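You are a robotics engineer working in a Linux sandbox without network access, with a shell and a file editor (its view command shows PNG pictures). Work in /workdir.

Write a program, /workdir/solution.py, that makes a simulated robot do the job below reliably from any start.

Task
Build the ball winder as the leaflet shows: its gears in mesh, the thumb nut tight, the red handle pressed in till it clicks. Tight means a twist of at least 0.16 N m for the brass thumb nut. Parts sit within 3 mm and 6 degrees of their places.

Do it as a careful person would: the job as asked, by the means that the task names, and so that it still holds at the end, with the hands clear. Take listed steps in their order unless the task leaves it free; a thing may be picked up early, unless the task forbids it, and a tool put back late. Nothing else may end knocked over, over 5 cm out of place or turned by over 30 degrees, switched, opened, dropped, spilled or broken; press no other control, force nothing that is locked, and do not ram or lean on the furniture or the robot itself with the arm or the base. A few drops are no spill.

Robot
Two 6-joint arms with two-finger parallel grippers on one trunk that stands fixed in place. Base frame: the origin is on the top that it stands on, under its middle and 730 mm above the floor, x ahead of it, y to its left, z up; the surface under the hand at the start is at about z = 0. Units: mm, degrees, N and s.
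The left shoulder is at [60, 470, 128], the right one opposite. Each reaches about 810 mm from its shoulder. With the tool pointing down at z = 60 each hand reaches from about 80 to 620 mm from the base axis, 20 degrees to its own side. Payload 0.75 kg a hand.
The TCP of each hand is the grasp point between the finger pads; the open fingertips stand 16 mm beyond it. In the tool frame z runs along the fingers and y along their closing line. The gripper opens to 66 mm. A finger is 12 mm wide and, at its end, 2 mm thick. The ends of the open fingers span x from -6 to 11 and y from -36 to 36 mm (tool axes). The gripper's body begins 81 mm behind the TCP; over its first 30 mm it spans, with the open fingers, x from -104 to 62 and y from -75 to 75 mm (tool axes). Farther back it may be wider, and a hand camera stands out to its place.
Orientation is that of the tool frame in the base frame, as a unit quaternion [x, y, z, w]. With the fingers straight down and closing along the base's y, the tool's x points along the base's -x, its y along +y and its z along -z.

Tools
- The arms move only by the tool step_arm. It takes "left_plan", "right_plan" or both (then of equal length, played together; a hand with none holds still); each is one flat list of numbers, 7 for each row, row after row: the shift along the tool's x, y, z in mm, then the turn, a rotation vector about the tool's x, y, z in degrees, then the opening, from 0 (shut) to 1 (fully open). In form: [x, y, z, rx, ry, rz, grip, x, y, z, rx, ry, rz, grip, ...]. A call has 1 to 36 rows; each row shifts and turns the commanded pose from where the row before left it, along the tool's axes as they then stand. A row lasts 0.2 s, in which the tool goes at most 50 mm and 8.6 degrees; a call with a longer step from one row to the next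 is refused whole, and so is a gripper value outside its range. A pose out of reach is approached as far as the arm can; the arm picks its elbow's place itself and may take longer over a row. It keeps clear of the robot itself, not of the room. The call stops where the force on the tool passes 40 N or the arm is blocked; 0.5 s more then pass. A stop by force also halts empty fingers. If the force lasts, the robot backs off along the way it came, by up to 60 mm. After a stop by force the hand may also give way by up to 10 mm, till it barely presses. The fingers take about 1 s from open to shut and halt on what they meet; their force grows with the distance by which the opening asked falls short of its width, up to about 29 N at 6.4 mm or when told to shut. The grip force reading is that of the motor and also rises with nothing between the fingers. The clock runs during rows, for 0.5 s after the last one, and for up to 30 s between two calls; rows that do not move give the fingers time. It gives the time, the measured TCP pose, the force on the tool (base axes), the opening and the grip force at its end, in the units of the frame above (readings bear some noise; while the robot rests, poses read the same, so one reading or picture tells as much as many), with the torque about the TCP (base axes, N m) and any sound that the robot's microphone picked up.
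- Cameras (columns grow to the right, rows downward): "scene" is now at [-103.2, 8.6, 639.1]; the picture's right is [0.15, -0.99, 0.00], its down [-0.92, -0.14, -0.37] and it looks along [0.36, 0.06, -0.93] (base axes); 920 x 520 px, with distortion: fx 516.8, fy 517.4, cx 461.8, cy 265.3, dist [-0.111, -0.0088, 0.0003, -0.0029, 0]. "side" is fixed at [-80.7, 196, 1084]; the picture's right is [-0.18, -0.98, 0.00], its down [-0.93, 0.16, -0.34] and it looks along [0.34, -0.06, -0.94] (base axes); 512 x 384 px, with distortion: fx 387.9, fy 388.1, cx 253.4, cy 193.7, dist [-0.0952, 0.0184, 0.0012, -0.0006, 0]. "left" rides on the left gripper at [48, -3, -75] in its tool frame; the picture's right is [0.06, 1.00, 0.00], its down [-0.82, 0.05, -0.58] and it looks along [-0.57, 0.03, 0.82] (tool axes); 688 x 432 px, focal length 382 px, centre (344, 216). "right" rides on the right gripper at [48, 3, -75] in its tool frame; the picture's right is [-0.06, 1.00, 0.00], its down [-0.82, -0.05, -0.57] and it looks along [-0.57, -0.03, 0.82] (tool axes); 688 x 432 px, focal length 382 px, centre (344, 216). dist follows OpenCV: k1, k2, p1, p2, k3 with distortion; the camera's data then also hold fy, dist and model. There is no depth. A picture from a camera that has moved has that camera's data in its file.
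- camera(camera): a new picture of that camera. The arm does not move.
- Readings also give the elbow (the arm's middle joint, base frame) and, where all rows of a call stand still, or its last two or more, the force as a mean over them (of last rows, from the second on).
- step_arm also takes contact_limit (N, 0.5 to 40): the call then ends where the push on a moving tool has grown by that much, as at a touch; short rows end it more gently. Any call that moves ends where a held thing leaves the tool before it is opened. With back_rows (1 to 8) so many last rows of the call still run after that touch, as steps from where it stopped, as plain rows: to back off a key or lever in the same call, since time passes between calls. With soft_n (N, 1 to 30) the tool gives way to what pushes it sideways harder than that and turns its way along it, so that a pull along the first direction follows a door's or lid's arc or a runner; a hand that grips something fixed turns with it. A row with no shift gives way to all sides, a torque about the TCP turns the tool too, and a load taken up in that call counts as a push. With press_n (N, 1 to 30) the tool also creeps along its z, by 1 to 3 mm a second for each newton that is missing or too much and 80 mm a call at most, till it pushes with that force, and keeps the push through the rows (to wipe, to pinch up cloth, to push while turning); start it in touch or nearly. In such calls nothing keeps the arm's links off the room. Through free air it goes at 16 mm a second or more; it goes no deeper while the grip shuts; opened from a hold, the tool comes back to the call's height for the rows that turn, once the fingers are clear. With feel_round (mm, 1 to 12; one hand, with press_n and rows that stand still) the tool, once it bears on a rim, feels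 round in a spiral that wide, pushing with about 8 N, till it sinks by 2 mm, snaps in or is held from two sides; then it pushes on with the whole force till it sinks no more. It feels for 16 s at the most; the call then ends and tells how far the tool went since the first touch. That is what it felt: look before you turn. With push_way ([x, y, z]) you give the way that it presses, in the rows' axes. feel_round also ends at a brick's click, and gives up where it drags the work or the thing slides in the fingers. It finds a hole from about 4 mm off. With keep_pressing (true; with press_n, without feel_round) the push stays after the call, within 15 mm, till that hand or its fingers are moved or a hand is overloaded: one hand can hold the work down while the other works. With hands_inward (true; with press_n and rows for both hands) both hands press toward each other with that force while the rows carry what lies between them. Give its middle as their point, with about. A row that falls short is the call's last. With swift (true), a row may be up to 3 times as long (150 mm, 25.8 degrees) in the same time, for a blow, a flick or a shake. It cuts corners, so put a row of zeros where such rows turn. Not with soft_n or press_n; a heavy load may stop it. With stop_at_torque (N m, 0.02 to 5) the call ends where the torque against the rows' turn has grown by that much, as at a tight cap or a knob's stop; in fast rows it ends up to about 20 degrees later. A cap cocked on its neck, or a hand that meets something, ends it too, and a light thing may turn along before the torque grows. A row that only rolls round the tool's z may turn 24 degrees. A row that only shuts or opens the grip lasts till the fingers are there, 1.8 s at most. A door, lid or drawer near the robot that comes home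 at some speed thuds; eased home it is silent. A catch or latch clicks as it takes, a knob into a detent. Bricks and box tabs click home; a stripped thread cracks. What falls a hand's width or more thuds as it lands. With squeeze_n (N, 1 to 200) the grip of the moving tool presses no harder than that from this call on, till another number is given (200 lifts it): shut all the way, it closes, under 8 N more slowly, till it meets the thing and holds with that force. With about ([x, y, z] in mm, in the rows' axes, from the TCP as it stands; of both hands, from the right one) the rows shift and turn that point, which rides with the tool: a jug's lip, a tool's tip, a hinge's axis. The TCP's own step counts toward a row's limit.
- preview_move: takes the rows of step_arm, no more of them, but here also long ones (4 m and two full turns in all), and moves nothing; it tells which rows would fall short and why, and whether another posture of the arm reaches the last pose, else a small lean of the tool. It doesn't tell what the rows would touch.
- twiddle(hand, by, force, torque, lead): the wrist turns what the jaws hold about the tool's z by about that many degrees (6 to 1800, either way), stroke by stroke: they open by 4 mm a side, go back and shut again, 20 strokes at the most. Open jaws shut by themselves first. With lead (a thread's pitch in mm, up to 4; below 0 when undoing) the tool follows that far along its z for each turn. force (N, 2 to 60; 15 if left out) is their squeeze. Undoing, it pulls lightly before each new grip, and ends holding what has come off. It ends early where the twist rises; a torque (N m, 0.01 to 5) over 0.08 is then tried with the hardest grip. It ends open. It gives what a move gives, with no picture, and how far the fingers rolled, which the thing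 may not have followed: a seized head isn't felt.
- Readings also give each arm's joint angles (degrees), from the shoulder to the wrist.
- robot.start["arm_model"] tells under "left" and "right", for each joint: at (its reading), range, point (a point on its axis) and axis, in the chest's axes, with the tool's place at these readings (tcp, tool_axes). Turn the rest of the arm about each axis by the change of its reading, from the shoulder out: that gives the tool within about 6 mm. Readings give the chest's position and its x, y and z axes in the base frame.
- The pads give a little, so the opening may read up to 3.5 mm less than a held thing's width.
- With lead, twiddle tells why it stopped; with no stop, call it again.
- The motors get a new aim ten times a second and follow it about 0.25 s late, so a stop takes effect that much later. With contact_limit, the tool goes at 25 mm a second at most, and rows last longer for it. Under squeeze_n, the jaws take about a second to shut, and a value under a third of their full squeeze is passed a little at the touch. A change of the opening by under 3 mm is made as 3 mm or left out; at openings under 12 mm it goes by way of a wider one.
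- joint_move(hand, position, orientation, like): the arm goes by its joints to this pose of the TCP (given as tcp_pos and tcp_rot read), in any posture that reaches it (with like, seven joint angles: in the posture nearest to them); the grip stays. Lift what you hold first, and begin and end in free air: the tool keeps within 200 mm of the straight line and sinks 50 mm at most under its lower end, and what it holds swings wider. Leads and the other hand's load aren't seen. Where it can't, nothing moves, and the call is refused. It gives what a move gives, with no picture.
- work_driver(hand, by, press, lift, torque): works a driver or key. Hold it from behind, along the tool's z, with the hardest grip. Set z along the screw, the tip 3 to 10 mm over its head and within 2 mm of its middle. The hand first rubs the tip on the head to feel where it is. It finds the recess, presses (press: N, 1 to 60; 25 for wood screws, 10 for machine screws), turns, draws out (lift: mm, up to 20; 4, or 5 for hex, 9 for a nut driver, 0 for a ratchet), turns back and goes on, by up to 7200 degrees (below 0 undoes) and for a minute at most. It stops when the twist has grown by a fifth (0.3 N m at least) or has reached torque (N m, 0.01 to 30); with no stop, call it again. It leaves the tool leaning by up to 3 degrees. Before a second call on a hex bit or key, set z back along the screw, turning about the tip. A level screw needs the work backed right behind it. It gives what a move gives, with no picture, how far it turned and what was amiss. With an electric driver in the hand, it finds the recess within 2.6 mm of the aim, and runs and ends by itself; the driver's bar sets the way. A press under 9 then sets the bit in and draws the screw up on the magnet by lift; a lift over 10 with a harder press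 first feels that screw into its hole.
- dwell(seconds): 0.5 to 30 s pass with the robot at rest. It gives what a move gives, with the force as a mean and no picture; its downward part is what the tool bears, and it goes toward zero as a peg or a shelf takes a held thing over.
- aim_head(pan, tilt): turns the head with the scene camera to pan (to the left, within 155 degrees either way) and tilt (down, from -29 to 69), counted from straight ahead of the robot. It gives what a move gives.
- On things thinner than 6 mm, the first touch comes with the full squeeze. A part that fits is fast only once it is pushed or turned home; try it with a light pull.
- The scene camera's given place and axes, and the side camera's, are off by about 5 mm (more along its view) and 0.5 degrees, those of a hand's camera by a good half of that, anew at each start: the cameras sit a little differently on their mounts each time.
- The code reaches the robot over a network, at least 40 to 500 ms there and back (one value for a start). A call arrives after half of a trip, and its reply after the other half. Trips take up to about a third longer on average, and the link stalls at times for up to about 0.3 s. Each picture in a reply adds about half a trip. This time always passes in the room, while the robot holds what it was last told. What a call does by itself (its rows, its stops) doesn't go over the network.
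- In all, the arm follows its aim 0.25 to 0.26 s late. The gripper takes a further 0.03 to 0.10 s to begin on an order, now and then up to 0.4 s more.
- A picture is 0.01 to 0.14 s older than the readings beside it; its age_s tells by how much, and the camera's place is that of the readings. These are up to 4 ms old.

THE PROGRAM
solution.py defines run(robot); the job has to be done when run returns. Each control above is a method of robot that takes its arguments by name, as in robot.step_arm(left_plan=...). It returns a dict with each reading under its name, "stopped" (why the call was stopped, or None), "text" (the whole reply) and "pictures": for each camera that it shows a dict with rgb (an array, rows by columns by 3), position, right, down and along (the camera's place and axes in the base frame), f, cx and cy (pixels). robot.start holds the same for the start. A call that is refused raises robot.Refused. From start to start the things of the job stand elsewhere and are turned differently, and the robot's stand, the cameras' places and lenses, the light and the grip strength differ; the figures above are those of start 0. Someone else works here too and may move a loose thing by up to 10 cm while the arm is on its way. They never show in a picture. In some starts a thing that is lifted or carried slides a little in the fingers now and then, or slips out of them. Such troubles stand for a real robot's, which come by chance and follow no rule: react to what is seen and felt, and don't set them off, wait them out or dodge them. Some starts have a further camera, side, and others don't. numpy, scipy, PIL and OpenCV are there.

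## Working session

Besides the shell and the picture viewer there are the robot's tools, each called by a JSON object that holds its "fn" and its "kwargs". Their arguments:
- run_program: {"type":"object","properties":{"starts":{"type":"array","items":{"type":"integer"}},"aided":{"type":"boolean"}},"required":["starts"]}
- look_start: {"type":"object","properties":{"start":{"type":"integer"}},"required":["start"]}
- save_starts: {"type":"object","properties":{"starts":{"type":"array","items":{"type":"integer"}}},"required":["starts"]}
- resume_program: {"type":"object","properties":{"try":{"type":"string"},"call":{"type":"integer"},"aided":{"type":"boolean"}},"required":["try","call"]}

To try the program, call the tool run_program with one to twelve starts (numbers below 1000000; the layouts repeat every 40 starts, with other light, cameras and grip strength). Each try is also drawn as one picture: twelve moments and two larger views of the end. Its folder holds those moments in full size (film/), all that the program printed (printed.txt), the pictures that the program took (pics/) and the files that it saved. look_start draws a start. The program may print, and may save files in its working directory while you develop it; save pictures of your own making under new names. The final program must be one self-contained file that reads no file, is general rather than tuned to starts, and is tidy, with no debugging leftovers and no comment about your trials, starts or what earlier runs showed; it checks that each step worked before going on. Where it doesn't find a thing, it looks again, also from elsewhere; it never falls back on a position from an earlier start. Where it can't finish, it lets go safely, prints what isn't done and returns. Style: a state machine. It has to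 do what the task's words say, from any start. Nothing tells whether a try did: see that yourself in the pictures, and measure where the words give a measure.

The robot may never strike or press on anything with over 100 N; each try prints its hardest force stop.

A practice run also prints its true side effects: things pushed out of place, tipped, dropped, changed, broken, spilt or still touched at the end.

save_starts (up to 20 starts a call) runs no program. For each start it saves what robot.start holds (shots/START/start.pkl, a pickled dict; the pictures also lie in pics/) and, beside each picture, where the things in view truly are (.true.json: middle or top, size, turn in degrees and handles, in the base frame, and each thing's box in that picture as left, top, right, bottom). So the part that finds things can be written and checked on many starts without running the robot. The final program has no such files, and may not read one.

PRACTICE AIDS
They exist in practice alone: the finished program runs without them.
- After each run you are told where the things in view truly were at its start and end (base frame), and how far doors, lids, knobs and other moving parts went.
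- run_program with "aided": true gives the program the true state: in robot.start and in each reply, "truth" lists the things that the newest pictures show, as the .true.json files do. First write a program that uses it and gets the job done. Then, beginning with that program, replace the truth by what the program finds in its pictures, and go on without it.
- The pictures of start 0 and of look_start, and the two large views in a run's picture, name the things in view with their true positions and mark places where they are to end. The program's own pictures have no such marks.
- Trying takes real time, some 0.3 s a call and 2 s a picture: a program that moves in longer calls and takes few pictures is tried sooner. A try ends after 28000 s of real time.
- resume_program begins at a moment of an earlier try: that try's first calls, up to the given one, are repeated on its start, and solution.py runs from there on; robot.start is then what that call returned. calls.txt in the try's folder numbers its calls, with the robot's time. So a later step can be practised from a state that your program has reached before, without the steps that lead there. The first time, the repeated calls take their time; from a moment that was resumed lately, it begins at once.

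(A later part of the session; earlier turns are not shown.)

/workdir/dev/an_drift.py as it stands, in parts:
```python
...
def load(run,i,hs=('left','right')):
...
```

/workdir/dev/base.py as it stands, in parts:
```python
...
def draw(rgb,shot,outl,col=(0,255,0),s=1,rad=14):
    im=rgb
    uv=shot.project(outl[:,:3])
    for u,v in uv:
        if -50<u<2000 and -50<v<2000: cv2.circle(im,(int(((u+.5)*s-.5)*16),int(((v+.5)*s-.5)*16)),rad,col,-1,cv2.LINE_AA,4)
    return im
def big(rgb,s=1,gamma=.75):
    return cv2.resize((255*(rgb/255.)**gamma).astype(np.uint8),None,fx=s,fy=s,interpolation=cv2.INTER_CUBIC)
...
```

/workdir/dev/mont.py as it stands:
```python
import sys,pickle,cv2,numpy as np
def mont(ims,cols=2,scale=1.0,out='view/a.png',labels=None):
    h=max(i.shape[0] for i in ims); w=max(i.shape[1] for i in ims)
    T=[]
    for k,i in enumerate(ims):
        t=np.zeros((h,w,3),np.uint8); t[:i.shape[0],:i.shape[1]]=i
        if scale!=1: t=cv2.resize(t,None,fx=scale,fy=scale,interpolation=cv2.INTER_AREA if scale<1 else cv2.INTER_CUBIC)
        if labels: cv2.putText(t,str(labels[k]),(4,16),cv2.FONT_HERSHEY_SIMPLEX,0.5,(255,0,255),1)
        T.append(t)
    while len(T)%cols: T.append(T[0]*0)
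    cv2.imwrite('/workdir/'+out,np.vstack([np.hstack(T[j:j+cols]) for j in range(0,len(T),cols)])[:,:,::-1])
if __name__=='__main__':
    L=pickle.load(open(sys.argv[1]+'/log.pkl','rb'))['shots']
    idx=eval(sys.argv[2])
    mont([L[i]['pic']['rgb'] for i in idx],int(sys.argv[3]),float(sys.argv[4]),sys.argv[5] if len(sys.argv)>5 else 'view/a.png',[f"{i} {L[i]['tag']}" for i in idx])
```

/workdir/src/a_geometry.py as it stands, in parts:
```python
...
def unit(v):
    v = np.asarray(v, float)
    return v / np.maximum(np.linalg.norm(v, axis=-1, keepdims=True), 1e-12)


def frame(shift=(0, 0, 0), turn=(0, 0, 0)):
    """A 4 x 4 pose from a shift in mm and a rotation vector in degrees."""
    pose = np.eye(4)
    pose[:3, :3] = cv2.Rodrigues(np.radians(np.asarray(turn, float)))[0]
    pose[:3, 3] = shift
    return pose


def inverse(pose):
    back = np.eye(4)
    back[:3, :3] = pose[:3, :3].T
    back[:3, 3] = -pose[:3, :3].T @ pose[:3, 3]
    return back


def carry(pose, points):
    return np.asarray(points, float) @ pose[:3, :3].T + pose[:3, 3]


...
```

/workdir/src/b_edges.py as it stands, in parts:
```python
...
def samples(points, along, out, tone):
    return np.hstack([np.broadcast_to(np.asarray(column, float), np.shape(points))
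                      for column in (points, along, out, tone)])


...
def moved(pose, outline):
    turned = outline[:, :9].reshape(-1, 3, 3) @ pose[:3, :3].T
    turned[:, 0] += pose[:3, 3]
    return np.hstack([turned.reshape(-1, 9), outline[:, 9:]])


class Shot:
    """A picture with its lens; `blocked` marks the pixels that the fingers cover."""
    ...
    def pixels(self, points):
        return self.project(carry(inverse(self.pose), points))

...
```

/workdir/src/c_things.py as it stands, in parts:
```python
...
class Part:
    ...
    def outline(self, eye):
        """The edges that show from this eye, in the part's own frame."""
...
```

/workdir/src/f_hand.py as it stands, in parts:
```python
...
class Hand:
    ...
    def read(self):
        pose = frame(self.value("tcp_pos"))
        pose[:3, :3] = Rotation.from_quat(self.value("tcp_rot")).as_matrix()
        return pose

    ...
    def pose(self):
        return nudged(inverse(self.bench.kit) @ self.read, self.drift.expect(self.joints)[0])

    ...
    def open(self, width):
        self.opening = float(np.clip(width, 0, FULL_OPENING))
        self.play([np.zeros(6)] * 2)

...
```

```bash
cd /workdir && cat src/i_job.py; cat dev/base.py dev/dbg.py dev/tr.sh dev/show.py dev/ed.py; ls; ls dev
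```

```text
# ---------------------------------------------------------------- the job

class Job:
    """The state machine: each state is a method that does one step and returns the next state."""

    def __init__(self, robot):
        self.bench = Bench(robot)
        self.todo = list(PARTS)
        self.setbacks = dict.fromkeys(PARTS, 0)
        self.calibrated = []
        self.grasp = self.seat = None

    @property
    def part(self):
        return self.todo[0]

    @property
    def hand(self):
        return self.grasp.hand

    @property
    def height(self):
        """How far the held part's foot is above its seat."""
        return (self.hand.pose @ self.hand.held)[2, 3] - self.seat[2, 3]

    def run(self, state=None):
        state = state or self.clear_view
        while state:
            try:
                state = state()
            except Setback as setback:
                print(f"{state.__name__}: {setback}")
                return

    # -- finding out where things are

    def clear_view(self):
        bench = self.bench
        for hand in bench.hands:
            x, _, z = hand.read[:3, 3]
            hand.glide(shifted(hand.read, (min(240 - x, 0), 0, max(250 - z, 0))), bench.parking(hand))
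        bench.call("aim_head", pan=0, tilt=67)
        bench.kit = find_kit(Shot(bench.picture("scene")))
        bench.poses[GUIDE] = GUIDE_STAND
        return self.survey

    def survey(self):
        bench = self.bench
        for hand in bench.hands:
            bench.park(hand)
        shot = bench.overview()
        grey = mat_grey(shot, FIXTURES)
        for part in self.todo:
            if part is not GUIDE:
                seen = find_part(part, shot, grey, FIXTURES)
                bench.poses[part] = seen.pose
        bench.poses[WHEEL] = find_crank_hole(bench.poses[WHEEL], shot, []).pose
        return self.choose

    def choose(self):
        if not self.todo:
            return self.finish
        self.grasp = plan_grasp(self.bench, self.part)
        self.bench.park(self.bench.other(self.hand))
        self.calibrate(self.hand)
        if self.part is WHEEL:
            self.inspect(self.hand, GEAR)
        return self.approach

    def calibrate(self, hand):
        """Teaches a hand, from three views of the base, where it and its camera truly are."""
        if hand in self.calibrated:
            return
        side = 1 if hand is self.bench.left else -1
        level = 165 if GEAR in self.todo or SPINDLE in self.todo else 190
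        hand.opening = FULL_OPENING
        for y, yaw in ((75, -80), (30, -10), (0, -150)):
            self.bench.travel(hand, hand_pose((0, side * y, level), side * yaw))
            if y == 75:
                hand.mount = hand.find_mount().pose
            hand.look()
        self.calibrated.append(hand)

    def inspect(self, hand, part):
        """Looks at a seated gear from near by, to know how its teeth and its hole stand."""
        bench, solids = self.bench, self.bench.standing(but=part) + POSTS
        side = 1 if hand is bench.left else -1
        bench.travel(hand, hand_pose((0, WHEEL_Y + 10, 125), 90) if part is GEAR else hand_pose((0, WHEEL_Y + side * 32, 150), -side * 90))
        shot = hand.look()
        guesses = [shifted(stance, SEATS[part].place) for stance in stances(part, [0])]
        seen = match_near(part, guesses, shot, solids, 2, (0.5, 0.5, 0.5, 0.5, 0.5, 8))
        if part is WHEEL:
            seen = find_crank_hole(seen.pose, shot, solids)
        bench.poses[part] = seen.pose

    # -- taking a part

    def approach(self):
        bench, part = self.bench, self.part
        for distance in (55, 22):
            hand = self.hand
            hand.opening = self.grasp.hold.width + CLEAR_OPENING
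            if distance == 55:
                bench.travel(hand, backed(self.grasp.pose, distance + 25 * (part is GUIDE)))
            else:
                hand.glide(backed(self.grasp.pose, distance))
                hand.settle(backed(self.grasp.pose, distance), across=2, along=4, tries=2)
            shot, pose = hand.look(), bench.poses[part]
            solids = FIXTURES + bench.standing(but=part)
            seen = match_near(part, [pose], shot, solids, 6, doubt_at_rest(part, pose))
            if seen.quality < 0.6 and part is not GUIDE:
                seen = max(seen, find_part(part, shot, hand.grey, solids, pose[:3, 3]), key=lambda s: s.quality)
            if seen.quality < 0.4:
                raise Setback(f"the {part.name} is not where it was")
            if part is WHEEL:
                seen = find_crank_hole(seen.pose, shot, solids)
            bench.poses[part] = seen.pose
            self.grasp = plan_grasp(bench, part, self.grasp)
        return self.take

    def take(self):
        hand, part = self.hand, self.part
        hand.glide(backed(self.grasp.pose, 22))
        hand.glide(self.grasp.pose, step=8)
        hand.settle(self.grasp.pose, across=1.2, along=1.6)
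        self.close(self.grasp, self.bench.poses.pop(part))
        hand.glide(shifted(hand.pose, 30 * UP), step=12)
        self.check_load(hand)
        return self.route

    def close(self, grasp, pose):
        hand = grasp.hand
        hand.open(0)
        if not -5 < hand.width - grasp.hold.width < 3:
            raise Setback(f"the fingers missed the {self.part.name}")
        hand.load, hand.held = self.part, inverse(hand.pose) @ pose
        hand.held[1, 3] -= carry(hand.held, grasp.hold.z * UP)[1]

    def check_load(self, hand):
        """Measures how the part lies in the fingers."""
        part = hand.load
        if hand.width < self.grasp.hold.width - 6:
            raise Setback(f"the {part.name} slipped out")
        shot = hand.look()
        seen = match_near(part, [hand.pose @ hand.held], shot, FIXTURES + self.bench.standing(), 5,
                          (2, 1, 2, 1.5, 4, 4), hand.pose[:3, :3])
        if seen.quality < 0.35:
            raise Setback(f"the {part.name} does not show in the fingers")
        hand.held = inverse(hand.pose) @ seen.pose

    def route(self):
        bench, hand, part = self.bench, self.hand, self.part
        if self.grasp.hold is not TOP_HOLDS[part]:
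            passing = min(cost for cost, _ in takeovers(part, hand.held))
            return self.hand_over if passing < 30 and seat_costs(bench, part)[bench.other(hand)] < 40 else self.set_down
        self.seat, cost = plan_seat(bench, hand, part, hand.held)
        return self.align if cost < 40 else self.set_down

    def hand_over(self):
        bench, giver, part = self.bench, self.hand, self.part
        offer, grasp = plan_meeting(bench, giver)
        taker = grasp.hand
        bench.travel(giver, offer)
        self.check_load(giver)
        pose, seen_as = giver.pose @ giver.held, inverse(offer @ giver.held) @ grasp.pose
        taker.opening = grasp.hold.width + CLEAR_OPENING + 6
        bench.travel(taker, backed(pose @ seen_as, 70))
        for distance in (45, 22):
            taker.glide(backed(pose @ seen_as, distance))
            taker.settle(backed(pose @ seen_as, distance), across=2, along=4, tries=2)
            seen = match_near(part, [pose], taker.look(), bench.beside(taker), 12, (4, 4, 4, 3, 3, 3))
            if seen.quality < 0.35:
                raise Setback(f"the {taker.side} hand does not see the {part.name}")
            pose = seen.pose
        taker.glide(pose @ seen_as, step=8)
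        taker.settle(pose @ seen_as, across=1.0, along=2)
        self.close(grasp, pose)
        self.grasp = grasp
        giver.load = None
        giver.open(giver.width + CLEAR_OPENING + 6)
        giver.glide(backed(giver.pose, 60), step=14)
        giver.glide(shifted(giver.pose, (0, 0.15 * giver.chain.points[0, 1], 0)))
        bench.park(giver)
        self.check_load(taker)
        return self.route

    def set_down(self):
        bench, hand, part = self.bench, self.hand, self.part
        tool = plan_rest(bench, hand)
        bench.travel(hand, shifted(tool, 25 * UP))
        hand.glide(shifted(tool, -UP), step=8)
        hand.settle(shifted(tool, -UP), across=3, along=2, tries=2)
        self.let_go()
        return self.choose

    def let_go(self):
        hand, part = self.hand, self.part
        self.bench.poses[part] = hand.pose @ hand.held
        hand.load = None
        hand.open(self.grasp.hold.width + CLEAR_OPENING)
        hand.glide(backed(hand.pose, 75 if part is GUIDE else 45), step=14)

    # -- fitting a part

    def tool_at(self, height, turn=0.0):
        return self.seat @ frame(height * UP, turn * UP) @ inverse(self.hand.held)

    def align(self):
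        hand, rise = self.hand, SEATS[self.part].rise
        if self.part is WHEEL:
            self.seat = meshed(self.seat, self.bench.poses[GEAR])
        self.bench.travel(hand, self.tool_at(rise + 18))
        self.check_load(hand)
        hand.glide(self.tool_at(rise + 6), step=8)
        self.check_load(hand)
        hand.settle(self.tool_at(rise + 4), hand.held[:3, 3], across=0.7, along=3)
        return self.enter

    def enter(self):
        hand, rise = self.hand, SEATS[self.part].rise
        hand.glide(self.tool_at(rise - 6), step=3)
        if self.part is NUT:
            self.check_load(hand)
            return self.screw
        for _ in range(4):
            if self.height < rise - 3:
                break
            hand.glide(self.tool_at(self.height - 3), step=1.5)
        self.check_load(hand)
        if self.height > rise - 2.5:
            hand.push(6, feel_round=4)
            self.check_load(hand)
        if self.height > rise - 2.5:
            raise Setback(f"the {self.part.name} does not go in")
        return self.press if self.part in (HANDLE, GUIDE) else self.lower

    def lower(self):
        hand = self.hand
        hand.glide(self.tool_at(0), step=6)
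        for turn in (0, 3, -3, 8, -8, 20, -20, 0):
            if self.height < 8:
                break
            hand.glide(self.tool_at(self.height - 1, turn))
        hand.glide(self.tool_at(-1), step=6)
        self.check_load(hand)
        return self.release

    def screw(self):
        """Runs the nut down, stroke by stroke, until it bears."""
        hand, heights = self.hand, [self.height]
        while len(heights) < 30:
            pace = 8 if heights[-1] < 4 else 20
            bears = hand.roll(room_to_roll(self.bench, hand, 1), pace, stop_at_torque=0.12) or hand.value("torque")[2] > 0.17
            heights.append(self.regrip())
            if bears and heights[-1] < 3.2:
                return self.tighten
        raise Setback("the thumb nut does not run down")

    def regrip(self):
        """Lets the nut go, turns the hand back and takes the nut again where it now shows."""
        bench, hand, hold = self.bench, self.hand, self.grasp.hold
        pose = shifted(self.seat, self.height * UP)
        hand.load = None
        hand.open(hold.width + 12)
        hand.roll(room_to_roll(bench, hand, -1), 22)
        seen = match_near(NUT, [pose], hand.look(), FIXTURES + bench.standing(), 4, (0.5, 0.5, 3, 1, 1, 1))
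        if seen.quality < 0.3:
            raise Setback("the thumb nut does not show on its post")
        pose[2, 3] = seen.pose[2, 3]
        tool = grasp_pose(frame(pose[:3, 3]), hold, bearing(-hand.pose[:3, 0]), 0)
        hand.settle(shifted(tool, -0.5 * UP), across=1.3, along=2, tries=4)
        self.close(Grasp(hand, tool, hold), pose)
        return pose[2, 3] - self.seat[2, 3]

    def tighten(self):
        """Twists the nut in small steps until the wrist feels enough, its own friction allowed for."""
        hand, best = self.hand, 0.0
        for _ in range(4):
            for _ in range(12):
                hand.roll(5, 2.6)
                best = max(best, hand.value("torque")[2])
                if best > TIGHT_TWIST + 0.17:
                    return self.release
            self.regrip()
        if best < TIGHT_TWIST + 0.09:
            raise Setback("the thumb nut does not come tight")
        return self.release

    def press(self):
        hand = self.hand
        for force in (10, 18, 26):
            hand.push(force, 8)
            self.check_load(hand)
            if self.height < 1:
                break
        return self.release

    def release(self):
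        self.let_go()
        return self.verify

    def verify(self):
        bench, part = self.bench, self.part
        solids = FIXTURES + POSTS + bench.standing(but=part)
        seen = match_near(part, [bench.poses[part]], self.hand.look(), solids, 4, (1, 1, 4, 2, 2, 4))
        bench.poses[part] = seen.pose
        if part is NUT:
            self.inspect(self.hand, WHEEL)
        self.todo.pop(0)
        return self.choose

    def finish(self):
        for hand in self.bench.hands:
            self.bench.park(hand)


def meshed(wheel, gear):
    """The wheel's pose turned by less than half a tooth so that its teeth fall between the gear's."""
    towards = bearing(gear[:3, 3] - wheel[:3, 3])
    tooth = (bearing(gear[:3, 0]) - towards - 180) * GEAR.teeth / 360
    spin = towards + (0.5 - tooth) * 360 / WHEEL.teeth
    return wheel @ frame(turn=wrap(spin - bearing(wheel[:3, 0]), 360 / WHEEL.teeth) * UP)


def run(robot):
    Job(robot).run()
import numpy as np, cv2, pickle, sys, json, glob, time, os
from scipy.optimize import least_squares
np.set_printoptions(precision=2,suppress=True,linewidth=200)
sys.path.insert(0,'/workdir/dev')
from mont import mont
from crop import crop
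for _f in sorted(glob.glob('/workdir/src/*.py')): exec(compile(open(_f).read(),_f,'exec'))
def tcp(r,h):
    T=np.eye(4); T[:3,:3]=Rotation.from_quat(r[h+'_tcp_rot']).as_matrix(); T[:3,3]=r[h+'_tcp_pos']; return T
def draw(rgb,shot,outl,col=(0,255,0),s=1,rad=14):
    im=rgb
    uv=shot.project(outl[:,:3])
    for u,v in uv:
        if -50<u<2000 and -50<v<2000: cv2.circle(im,(int(((u+.5)*s-.5)*16),int(((v+.5)*s-.5)*16)),rad,col,-1,cv2.LINE_AA,4)
    return im
def big(rgb,s=1,gamma=.75):
    return cv2.resize((255*(rgb/255.)**gamma).astype(np.uint8),None,fx=s,fy=s,interpolation=cv2.INTER_CUBIC)
def start(i): return pickle.load(open(f'/workdir/shots/{i}/start.pkl','rb'))
def truth(i): return {x['name']:x for f in glob.glob(f'/workdir/shots/{i}/pics/*.true.json') for x in json.load(open(f))['things']}
TN={'small gear':'small gear','crank wheel':'crank wheel','thumb nut':'brass thumb nut','spindle':'yarn spindle','handle':'crank handle','yarn guide':'yarn guide'}
# instrumentation for development runs (exec'd after the sources)
import traceback, functools
LOG=[]; PICS=[]; _tf=open('trace.txt','w'); NCALL=[0]; CHECK={}; T0=time.time(); DEPTH=[0]
def say(*a): print(*a,file=_tf,flush=True)
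_call=Bench.call; _pic=Bench.picture; _look=Hand.look
def call(self,name,**k):
    r=_call(self,name,**k); NCALL[0]+=1
    LOG.append((name,k,{a:b for a,b in r.items() if a not in('pictures',)},NCALL[0]))
    extra=[l for l in r['text'].split('\n') if not l.startswith(('t:','left_','right_','left joints','right joints','chest','head','truth'))]
    if extra or r['stopped']: say(f'   [{NCALL[0]} t={r["t"]}]',name,{a:b for a,b in k.items() if 'plan' not in a},' / '.join(extra)[:400])
    return r
def picture(self,cam):
    r=self.robot.camera(camera=cam); NCALL[0]+=1; p=r['pictures'][cam]
    PICS.append(dict(cam=cam,pic=p,r={a:b for a,b in self.reading.items() if a not in('pictures','text')},truth=r.get('truth'),call=NCALL[0],poses={q.name:T for q,T in self.poses.items()},kit=self.kit,fits=[])); return p
def look(self):
    before=self.pose; s=_look(self); PICS[-1].update(pose=s.pose,mount=self.mount,anchored=s.anchored,load=self.load and self.load.name,held=self.held,tool=self.pose,blocked=s.blocked)
    d=twist_of(inverse(before)@self.pose)
    say(f'   [{NCALL[0]}] pic {len(PICS)-1} {self.side[0]} {"" if s.anchored else "LOOSE"} d={np.linalg.norm(d[:3]):.1f}/{np.linalg.norm(d[3:]):.1f} at',self.pose[:3,3].round(1),'w',self.width); return s
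_over=Bench.overview
def overview(self,*a,**k):
    s=_over(self,*a,**k)
    if s is not None: PICS[-1]['pose']=s.pose
    say(f'   [{NCALL[0]}] pic {len(PICS)-1} overview',s is not None); return s
Bench.call=call; Bench.picture=picture; Hand.look=look; Bench.overview=overview
def note(part,s,tag=''):
    if s.pose is None: say('     ',tag,part.name,'none'); return
    PICS[-1]['fits'].append((part.name,s.pose,s.quality))
    say('     ',tag,part.name,'q%.2f'%s.quality,s.pose[:3,3].round(1),'tilt %.1f'%angle_between(s.pose[:3,2],UP),'yaw %.1f'%bearing(s.pose[:3,0]))
def _noting(name,partof):
    f=globals()[name]
    def g(*a,**k):
        DEPTH[0]+=1
        try: s=f(*a,**k)
        finally: DEPTH[0]-=1
        if not DEPTH[0]: note(partof(a),s,name[:9])
        return s
    globals()[name]=g
_noting('match_near',lambda a:a[0]); _noting('find_part',lambda a:a[0]); _noting('find_crank_hole',lambda a:WHEEL)
_glide=Hand.glide; VERBOSE=[False]
def glide(self,*t,**k):
    s=_glide(self,*t,**k)
    if VERBOSE[0] or STATE[0] in('enter','lower','press','mesh'):
        pt=self.held[:3,3] if self.load else np.zeros(3)
        say(f'   [{NCALL[0]}] glide to',carry(t[-1],pt).round(1),'miss',(carry(self.pose,pt)-carry(t[-1],pt)).round(1),(t[-1][:3,:3]@turn_of(inverse(t[-1])@self.pose)).round(1),'F',self.value('force'))
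    return s
Hand.glide=glide
_roll=Hand.roll
def roll(self,a,*x,**k):
    s=_roll(self,a,*x,**k)
    if a>0 or a>-100: say(f'   [{NCALL[0]}] roll {a:.0f} Tz',self.value('torque')[2],'j6',self.joints[5].round(),'F',self.value('force'))
    return s
Hand.roll=roll
_push=Hand.push
def push(self,*x,**k):
    _push(self,*x,**k); say(f'   [{NCALL[0]}] push',x,k,'tcp',self.pose[:3,3].round(1),'tilt %.1f'%tilt_of(self.pose),'F',self.value('force'),'T',self.value('torque'))
Hand.push=push
_settle=Hand.settle
def settle(self,T,point=(0,0,0),**k):
    n=NCALL[0]; ok=_settle(self,T,point,**k); off=inverse(T)@self.pose
    say(f'   [{NCALL[0]}] settle {NCALL[0]-n}x',ok,(carry(off,point)-point).round(1)); return ok
Hand.settle=settle
STATE=['']
def freeze(job):
    def enc(v):
        if isinstance(v,Part): return ('@part',v.name)
        if isinstance(v,Hand): return ('@hand',v.side)
        if isinstance(v,Hold): return ('@hold',tuple(v))
        if isinstance(v,Grasp): return ('@grasp',[enc(x) for x in v])
        if isinstance(v,list): return [enc(x) for x in v]
        if isinstance(v,dict): return ('@dict',[(enc(a),enc(b)) for a,b in v.items()])
        return v
    b=job.bench
    return pickle.dumps(dict(job=enc({k:v for k,v in vars(job).items() if k!='bench'}),kit=b.kit,poses=enc(b.poses),start=START[0],
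        hands=[(enc({k:v for k,v in vars(h).items() if k not in('bench','chain','drift')}),{k:v for k,v in vars(h.drift).items() if k!='chain'}) for h in b.hands]))
def thaw(job,blob):
    b=job.bench; d=pickle.loads(blob); holds=[h for name,table in globals().items() if name.endswith('_HOLDS') for h in table.values()]
    def dec(v):
        if isinstance(v,tuple) and len(v)==2 and isinstance(v[0],str):
            if v[0]=='@part': return [p for p in PARTS if p.name==v[1]][0]
            if v[0]=='@hand': return getattr(b,v[1])
            if v[0]=='@hold': return min(holds,key=lambda h:np.abs(np.array(h)-v[1]).sum())
            if v[0]=='@grasp': return Grasp(*[dec(x) for x in v[1]])
            if v[0]=='@dict': return {dec(a):dec(c) for a,c in v[1]}
        if isinstance(v,list): return [dec(x) for x in v]
        return v
    vars(job).update(dec(d['job'])); b.kit=d['kit']; b.poses=dec(d['poses'])
    for h,(a,c) in zip(b.hands,d['hands']): vars(h).update(dec(a)); vars(h.drift).update(c)
START=[None]; STOP=[None]
def _state(name):
    f=getattr(Job,name)
    @functools.wraps(f)
    def g(self):
        if STOP[0] and STOP[0](self,name): raise KeyboardInterrupt
        STATE[0]=name; CHECK[(NCALL[0],name)]=freeze(self)
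        say(f'== {name} [{NCALL[0]}] t={self.bench.reading["t"]} real={time.time()-T0:.0f}',self.todo[0].name if self.todo else '',self.grasp.hand.side if self.grasp else '')
        try: return f(self)
        except Setback as e: say('   SETBACK',e); raise
    setattr(Job,name,g)
import inspect
for _n,_f in list(vars(Job).items()):
    if inspect.isfunction(_f) and not _n.startswith('_') and _n not in('run','let_go','regrip') and _f.__code__.co_argcount==1: _state(_n)
def save():
    for p in PICS: p['pic']=dict(p['pic'],rgb=cv2.imencode('.png',p['pic']['rgb'])[1]); p.pop('blocked',None)
    pickle.dump(dict(log=LOG,pics=PICS,check=CHECK),open('log.pkl','wb'))
def dev_run(robot,resume=None,then=None):
    try:
        if resume:
            run_,call_,name=resume; blob=pickle.load(open(glob.glob(f'/workdir/runs/{run_}*/log.pkl')[0],'rb'))['check'][(call_,name)]
            START[0]=pickle.loads(blob)['start']
            class R:
                start=START[0]; Refused=robot.Refused
                def camera(s,camera): return dict(pictures={camera:START[0]['pictures'][camera]})
            job=Job(R()); job.bench.robot=robot; job.bench.reading=robot.start; thaw(job,blob); NCALL[0]=call_; del PICS[:]
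            if then: then(job)
            else: job.run(getattr(job,name))
        else:
            START[0]=dict(robot.start,pictures={k:dict(v,rgb=v['rgb'][:8,:8]) for k,v in robot.start['pictures'].items()})
            Job(robot).run()
    except KeyboardInterrupt: pass
    except Exception: say(traceback.format_exc()); print(traceback.format_exc()[-600:])
    finally: save()
#!/bin/bash
# tr.sh RUNPREFIX [from-pattern] : compact trace
f=$(ls -d /workdir/runs/$1* | tail -1)/trace.txt
sed -n "/${2:-.}/,\$p" $f | sed 's/match_nea //; s/; the commanded pose is now the measured one//; s/  */ /g; s/\[ /[/g' | cut -c1-${3:-200}
exec(open('/workdir/dev/base.py').read())
run=sorted(glob.glob(f'/workdir/runs/{sys.argv[1]}*'))[-1]
P=pickle.load(open(run+'/log.pkl','rb'))['pics']; BY={p.name:p for p in PARTS}; ims=[]; idx=list(eval(sys.argv[2]))
for i in idx:
    v=P[i]; v['pic']['rgb']=cv2.imdecode(v['pic']['rgb'],1) if v['pic']['rgb'].ndim<3 else v['pic']['rgb']; S=Shot(v['pic']); im=big(v['pic']['rgb'])
    if 'pose' in v:
        S.pose=v['pose']; back=inverse(S.pose)
        if v['cam']!='scene': S.blocked=finger_cover(S,v['mount'],v['r'][v['cam']+'_grip_width'])
        sol=[s for n,T,q in v['fits'] for s in placed(T,BY[n].solids)]+[s for n,T in v['poses'].items() for s in placed(T,BY[n].solids)]
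        e=moved(back,kit_edges(S.pose[:3,3],sol)); draw(im,S,e[S.sees(e[:,:3])],(255,0,255))
        for n,T,q in v['fits']:
            e=moved(back@T,part_edges(BY[n],S.pose[:3,3],T,FIXTURES)); draw(im,S,e[S.sees(e[:,:3])])
    ims.append(im if v['cam']!='scene' else cv2.resize(im,(688,389),interpolation=cv2.INTER_AREA))
mont(ims,int(sys.argv[3]) if len(sys.argv)>3 else 3,float(sys.argv[4]) if len(sys.argv)>4 else 1.0,labels=[f"{i} {P[i]['cam']}" for i in idx])
def sub(p,a,b):
    p='/workdir/'+p; s=open(p).read(); assert s.count(a)==1,(p,a,s.count(a)); open(p,'w').write(s.replace(a,b))
def between(p,a,b,new):
    p='/workdir/'+p; s=open(p).read(); assert s.count(a)==1,(p,a,s.count(a)); i=s.index(a); j=s.index(b,i+1) if b else len(s); open(p,'w').write(s[:i]+new+s[j:])
dev
pics
runs
shots
solution.py
src
start0
view
__pycache__
an_col.py
an_drift.py
an_fr.py
an_hyst.py
an_leaf.py
an_reach.py
an_reach2.py
an_tau.py
an_tau2.py
an_tau3.py
base.py
cal_finger.py
cal_kit.py
cal_lathe.py
cal_prof.py
crop.py
dbg.py
ed.py
explib.py
kin.py
kit.pkl
mont.py
mounts.pkl
show.py
t_plan.py
t_scene.py
tr.sh
```

```bash
cd /workdir && dev/tr.sh 014 . 260; ls runs runs/014*; python dev/show.py 014 "range(0,12)" 3 0.8
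```

```text
== verify [202] t=350.1 real=197 thumb nut right
 [203] pic 0 r d=0.3/0.1 at [0.2 -74.6 132.7] w 46.2
 thumb nut q0.44 [0. -75.3 73.9] tilt 1.0 yaw 41.6
 [205] pic 1 r d=0.4/0.1 at [-1.1 -106.9 150.4] w 46.2
 crank wheel q0.69 [-0.7 -74.4 39. ] tilt 0.4 yaw -1.1
 find_cran crank wheel q0.78 [-0.7 -74.4 39. ] tilt 0.4 yaw -37.1
== choose [205] t=352.8 real=200 handle right
== approach [206] t=359.3 real=204 handle left
 [208] pic 2 l d=0.9/0.3 at [60.3 189.7 73.4] w 31.7
 handle q0.86 [86.7 208.6 13.8] tilt 82.9 yaw -45.8
 [209] settle 0x True [1. 0.1 0.1]
 [210] pic 3 l d=0.2/0.2 at [63.1 190.7 49.9] w 31.7
 handle q0.77 [87.9 207.8 12.8] tilt 83.1 yaw -47.3
== take [210] t=368.1 real=213 handle left
 [213] settle 1x True [0.2 -1. 0.2]
 [216] pic 4 l LOOSE d=0.0/0.0 at [66.9 196.3 53.9] w 11.0
 handle q0.58 [86.2 211. 40.5] tilt 84.8 yaw -47.6
== route [216] t=375.9 real=222 handle left
== hand_over [216] t=375.9 real=222 handle left
 [218] pic 5 l d=1.5/0.3 at [83.2 -39.3 173.1] w 11.0
 handle q0.65 [86.1 -37.6 145.9] tilt 30.4 yaw -4.8
 [220] settle 0x True [-0.8 -0.6 1.6]
 [221] pic 6 r d=1.2/0.2 at [45.8 -72.1 239.4] w 43.2
 handle q0.82 [84. -39. 151.2] tilt 32.5 yaw -5.6
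 [222] settle 0x True [0.4 1. -2.1]
 [223] pic 7 r d=0.7/0.2 at [47.2 -67.4 227.5] w 43.2
 handle q0.80 [84. -39.3 150.3] tilt 32.5 yaw -5.8
 [224] settle 0x True [-0.1 0.4 1.7]
 [230] pic 8 r d=0.3/0.1 at [58.5 -58.9 203.3] w 17.2
 handle q0.61 [85.7 -38. 148.5] tilt 32.5 yaw -5.7
== route [230] t=402.0 real=252 handle right
== align [230] t=402.0 real=252 handle right
 [232] pic 9 r d=0.5/0.1 at [28.7 -96.1 133.5] w 17.2
 handle q0.76 [28.8 -97.1 68.4] tilt 0.4 yaw 59.9
 [234] pic 10 r d=0.2/0.0 at [28.7 -97.4 121.9] w 17.2
 handle q0.72 [28.8 -98.4 56.8] tilt 0.5 yaw 60.1
 [238] settle 4x True [-0.3 0.1 -0.6]
== enter [238] t=413.3 real=265 handle right
 [239] glide to [28.8 -96.7 44.5] miss [0.7 0.1 1.3] [-0.1 -0.3 -0. ] F [0.3, 0.9, 5.5]
 [240] pic 11 r d=0.3/0.0 at [29.2 -96.2 110.9] w 17.2
 handle q0.69 [29.7 -96.6 45.5] tilt 0.3 yaw 60.0
== press [240] t=415.0 real=268 handle right
 [241] push (10, 8) {} tcp [30.4 -93.9 107.2] tilt 1.5 F [1.0, 0.0, 13.1] T [0.1, 0.11, -0.01]
 [242] pic 12 r d=0.0/0.0 at [30.4 -93.9 107.2] w 17.2
 handle q0.73 [31.1 -95.3 42. ] tilt 1.3 yaw 59.9
 [243 t=420.3] step_arm {'press_n': 18} heard: snap
 [243] push (18, 8) {} tcp [31.3 -92.7 106.3] tilt 2.2 F [2.8, 2.8, 20.6] T [-0.28, 0.3, -0.01]
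 [244] pic 13 r d=0.1/0.0 at [31.4 -92.7 106.3] w 17.2
 handle q0.72 [31.5 -94.4 41.3] tilt 1.6 yaw 59.5
 [245] push (26, 8) {} tcp [32.1 -91.4 104.6] tilt 3.1 F [1.9, 3.1, 30.5] T [-0.36, 0.29, -0.01]
 [246] pic 14 r d=0.1/0.0 at [32.2 -91.4 104.6] w 17.2
 handle q0.70 [32.2 -93.3 40.6] tilt 1.8 yaw 59.1
== release [246] t=422.9 real=288 handle right
== verify [248] t=426.3 real=291 handle right
 [249] pic 15 r d=0.1/0.0 at [29.6 -95.9 130. ] w 38.4
 handle q0.66 [32.2 -92.8 42.7] tilt 0.5 yaw 59.1
== choose [249] t=426.3 real=292 yarn guide right
== approach [250] t=432.6 real=296 yarn guide left
 [252] pic 16 l d=0.6/0.1 at [109.1 245.3 148.8] w 32.9
 yarn guide q0.70 [104.4 244.8 11.3] tilt 0.1 yaw -0.0
 [253] settle 0x True [0.8 -0.4 0.9]
 [254] pic 17 l d=0.4/0.1 at [105.1 244.5 94.2] w 32.9
 yarn guide q0.55 [104.6 245.2 11.2] tilt 0.4 yaw 0.1
== take [254] t=437.2 real=300 yarn guide left
 [256] settle 0x True [0.2 -1.1 -1.2]
 [259] pic 18 l d=0.1/0.0 at [105.6 244.7 100.7] w 12.7
 yarn guide q0.51 [100.7 244.6 37.2] tilt 1.2 yaw 0.1
== route [259] t=443.3 real=307 yarn guide left
== align [259] t=443.3 real=307 yarn guide left
 [261] pic 19 l d=1.4/0.1 at [5.3 120.7 120.3] w 12.7
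 yarn guide q0.33 [3.5 116.8 58.1] tilt 0.7 yaw 0.0
 SETBACK the yarn guide does not show in the fingers
runs:
003_start0
004_start0
005_start0
006_start1
006_start2
006_start3
007_start10
008_start0
009_start0
010_start0
011_start0
012_start0
013_start0
014_start0

runs/014_start0:
calls.txt
film
film.png
log.pkl
pics
printed.txt
solution.py
trace.txt
```

View /workdir/view/a.png

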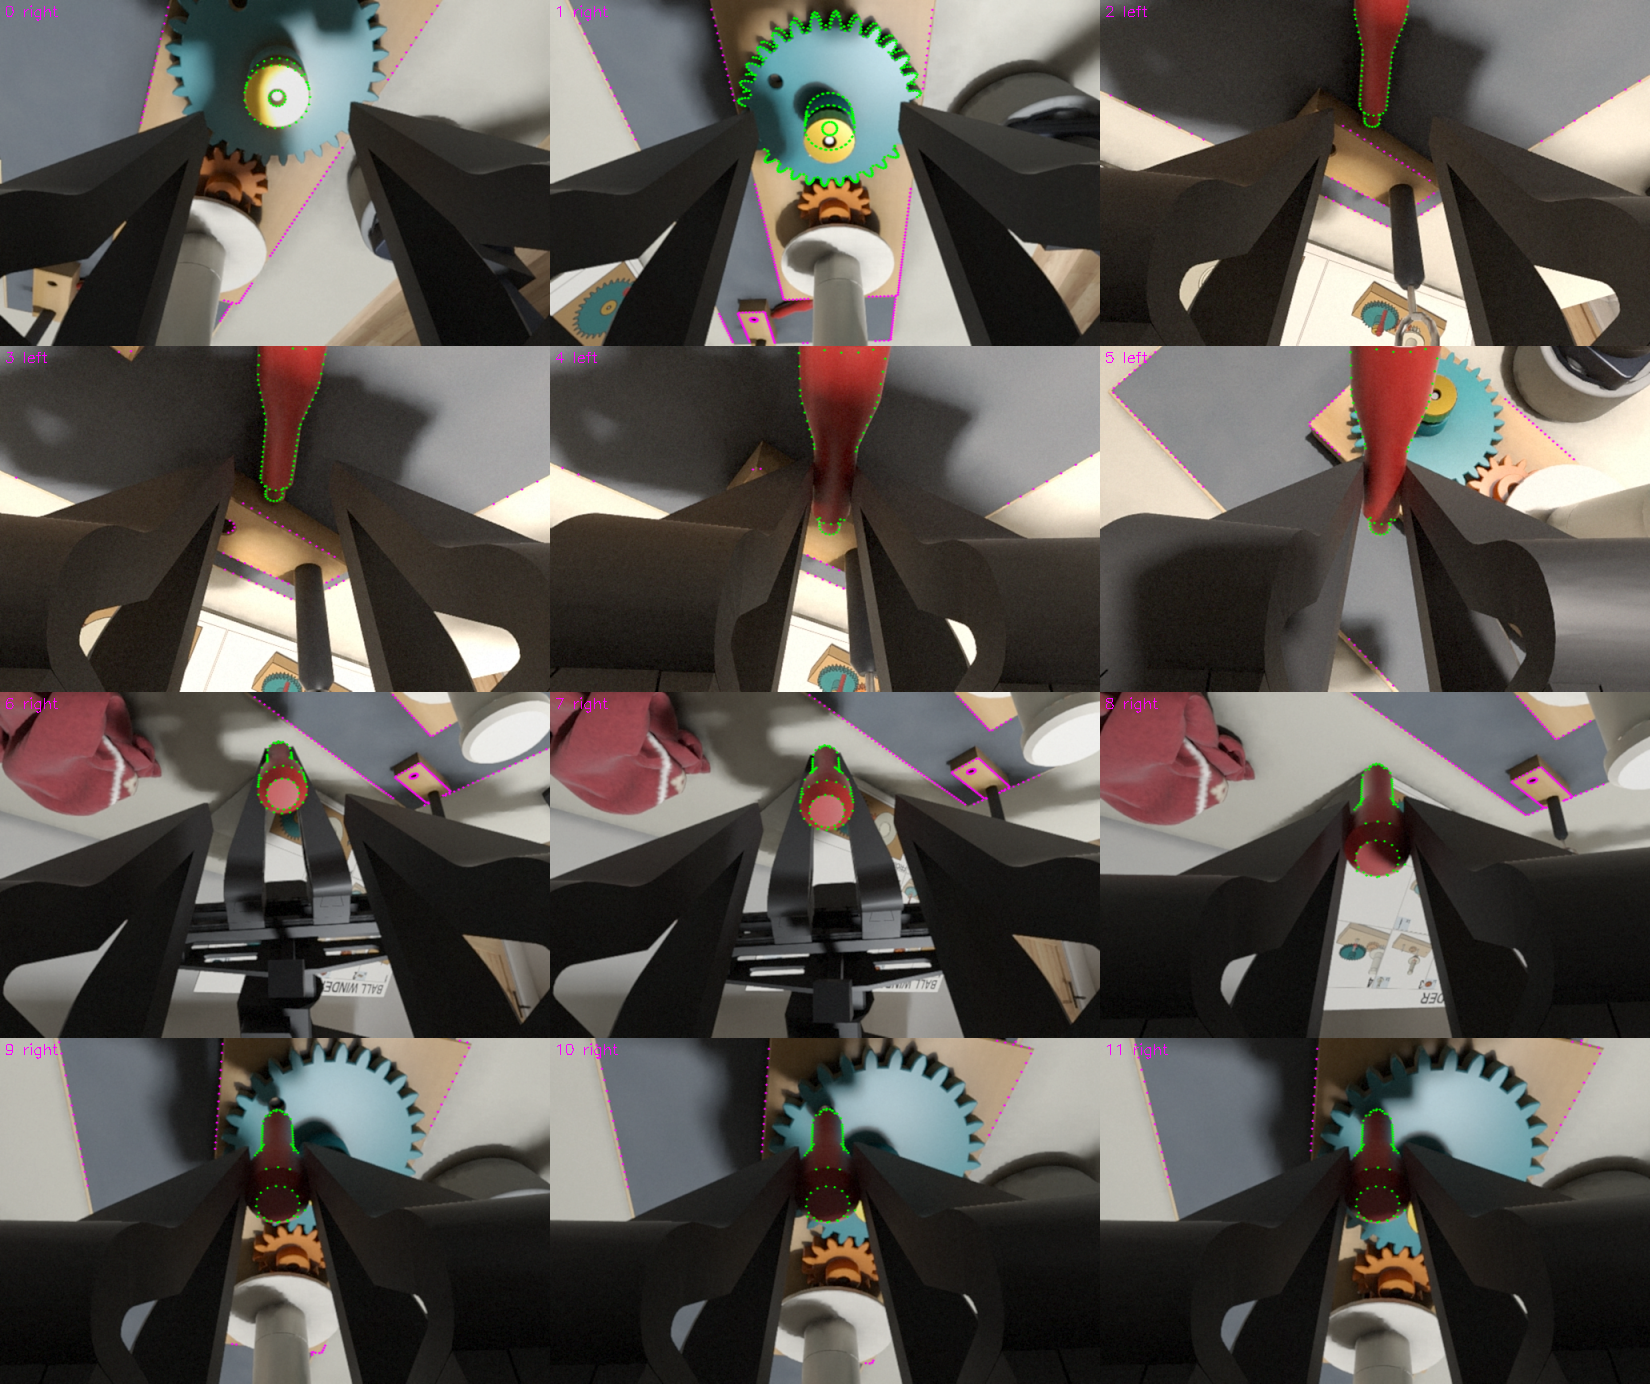

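```bash
cd /workdir && cp view/a.png view/b.png; sleep 1; python dev/show.py 014 "range(14,20)" 2 1.2; cp view/a.png view/c.png; cp view/b.png view/a.png; cat runs/014*/printed.txt | head -50; ls start0/pics
```

```text
align: the yarn guide does not show in the fingers
000_left.json
000_left.png
000_right.json
000_right.png
000_scene.json
000_scene.png
000_side.json
000_side.png
```

View /workdir/view/c.png

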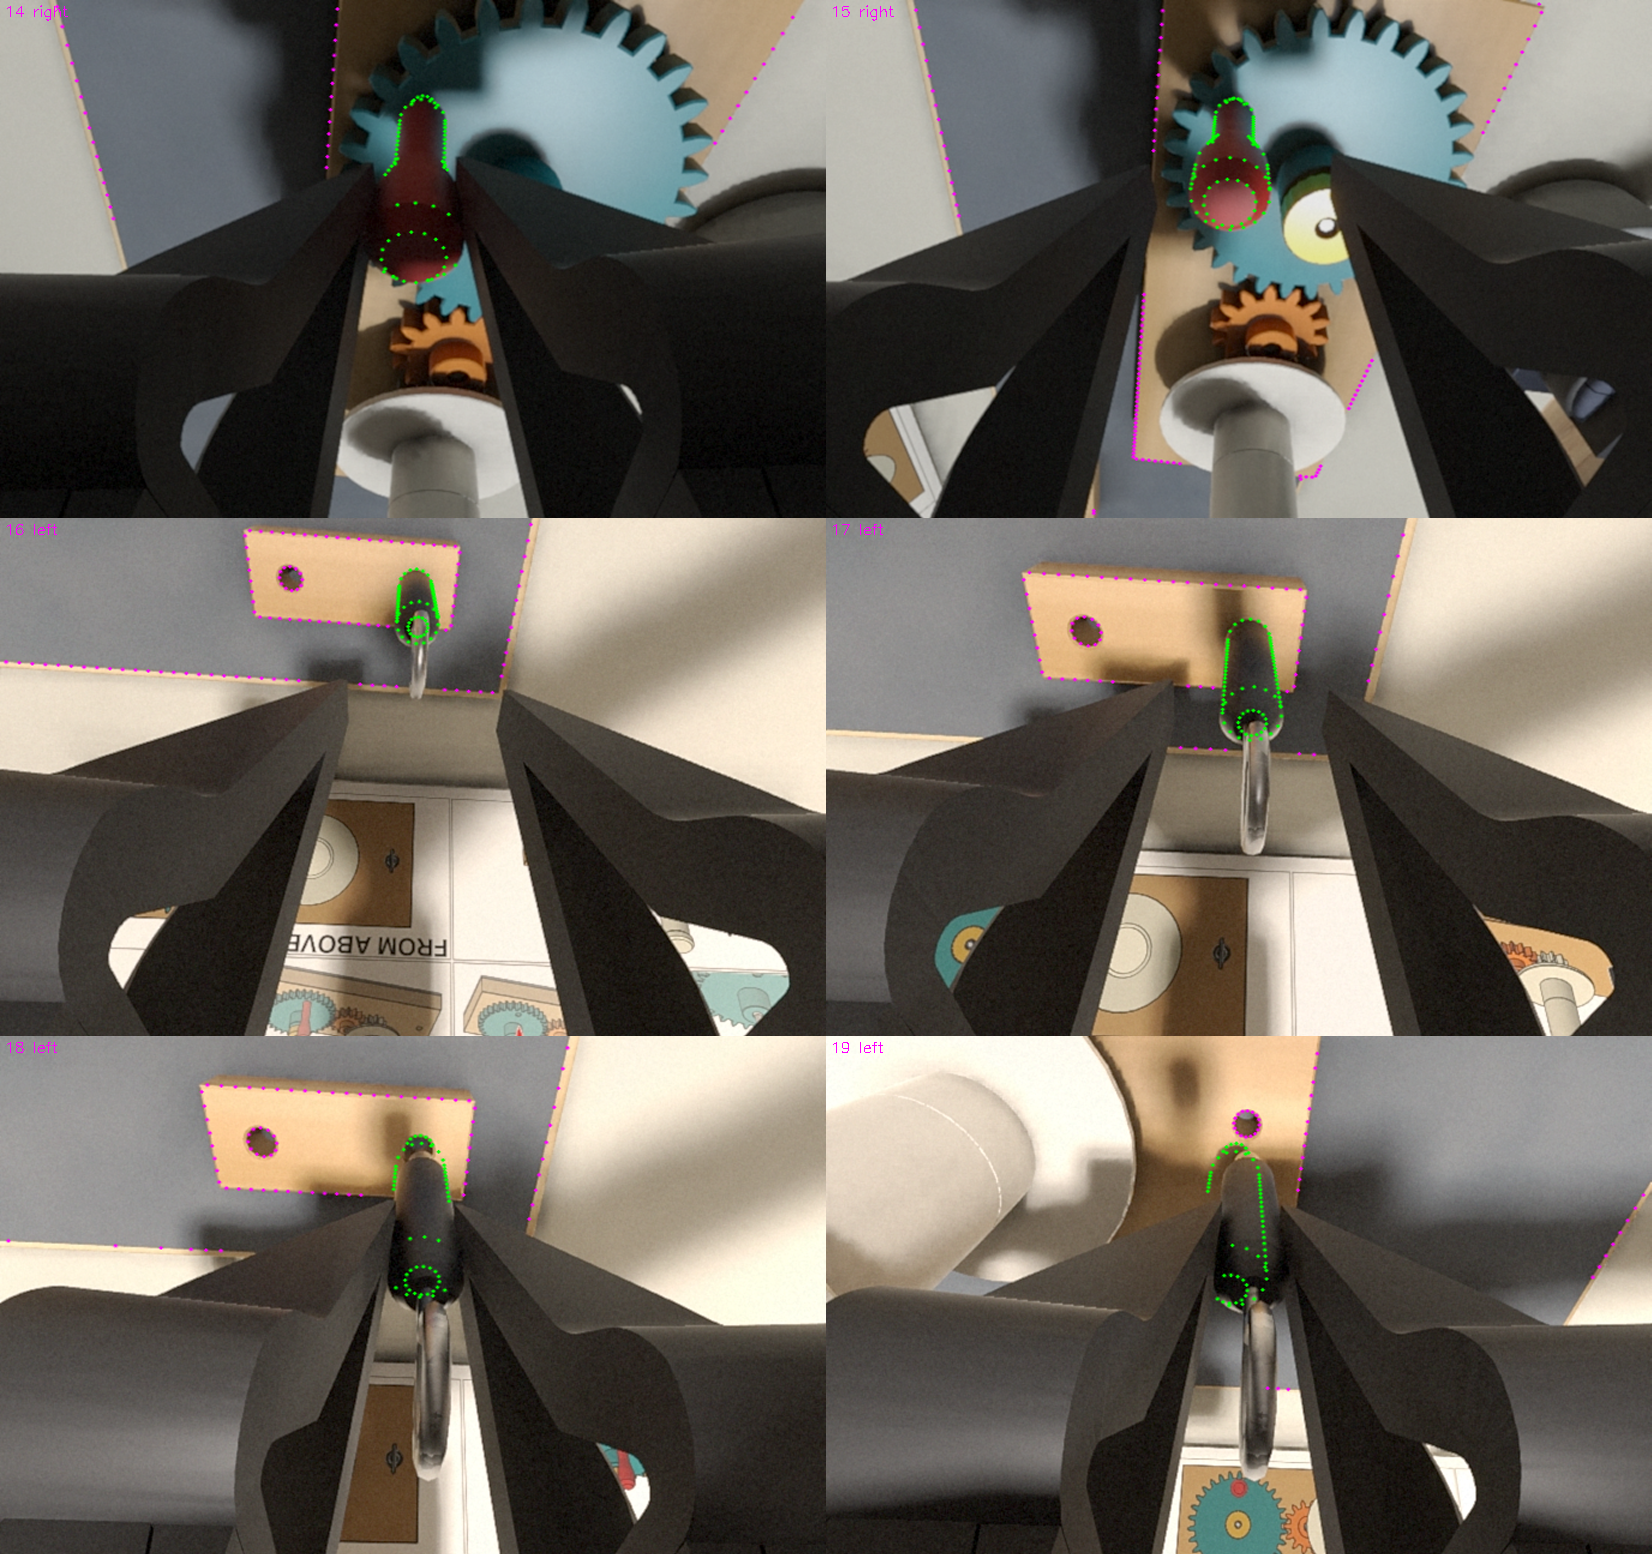

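View /workdir/start0/pics/000_scene.png

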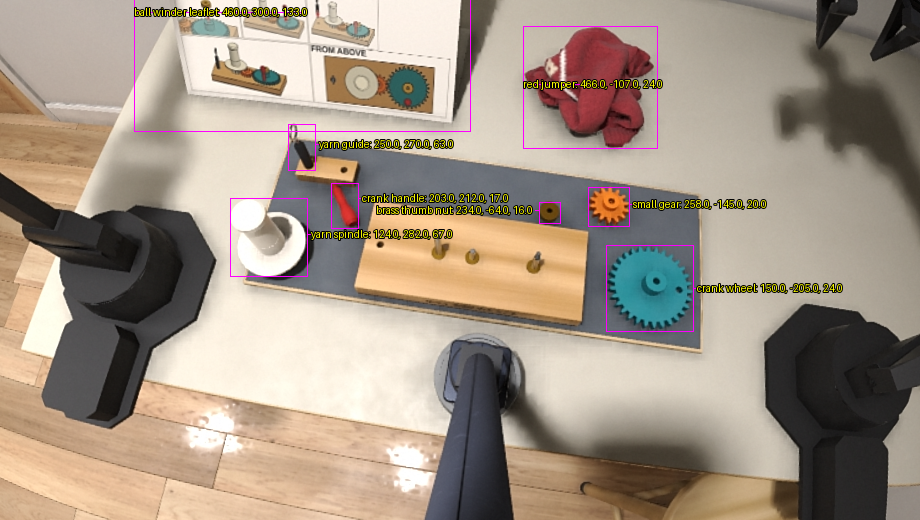

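```bash
cd /workdir && cat dev/crop.py | head -20; cat > dev/cal_ring.py <<'EOF'
exec(open('/workdir/dev/base.py').read())
P=pickle.load(open(glob.glob('/workdir/runs/014*')[0]+'/log.pkl','rb'))['pics']
ims=[]
def ringo(eye,zc,R,r):
    a=np.radians(np.arange(-70,251,8.)); out=np.c_[np.cos(a),0*a,np.sin(a)]; c=zc*UP+R*out; t=np.cross(out,(0,1,0))
    n=unit(np.cross(t,eye-c))
    return np.vstack([samples(c+s*r*n,t,s*n,ANY) for s in(1,-1)])
for i in (2,3,16,17,18,19):
    v=P[i]; v['pic']['rgb']=cv2.imdecode(v['pic']['rgb'],1); S=Shot(v['pic']); S.pose=v['pose']
    T=frame((104.6,245,11)) if i<18 else v['tool']@HELD
    if i==17: HELD=None
    if i==17: HELD=inverse(P[18]['tool'])@frame((104.6,245,11)); HELD=P[18]['held']
    im=big(v['pic']['rgb'],3)
    eye=carry(inverse(T),S.pose[:3,3])
    e=np.vstack([ringo(eye,91,11,2),GUIDE.outline(eye)])
    draw(im,S,moved(inverse(S.pose)@T,e),s=3,rad=20)
    u,w=S.pixels(carry(T,(0,0,55)))*3
    u=int(np.clip(u,200,im.shape[1]-200)); w=int(np.clip(w+100,450,im.shape[0]-450))
    ims.append(im[w-450:w+450,u-200:u+200])
mont(ims,6,0.7)
EOF
python dev/cal_ring.py
```

```text
import sys,pickle,cv2,numpy as np
sys.path.insert(0,'/workdir/dev')
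from mont import mont
def crop(rgb,x0,y0,w,h,s,gamma=1.0,grid=True):
    c=rgb[y0:y0+h,x0:x0+w]
    c=(255*(c/255.)**gamma).astype(np.uint8)
    c=cv2.resize(c,None,fx=s,fy=s,interpolation=cv2.INTER_CUBIC)
    if grid:
        for x in range((x0+19)//20*20,x0+w,20):
            X=int((x-x0+.5)*s); cv2.line(c,(X,0),(X,6),(255,0,255)); cv2.putText(c,str(x),(X-10,28),0,.35,(255,0,255))
        for y in range((y0+19)//20*20,y0+h,20):
            Y=int((y-y0+.5)*s); cv2.line(c,(0,Y),(6,Y),(255,0,255)); cv2.putText(c,str(y),(8,Y+4),0,.35,(255,0,255))
    return c
```

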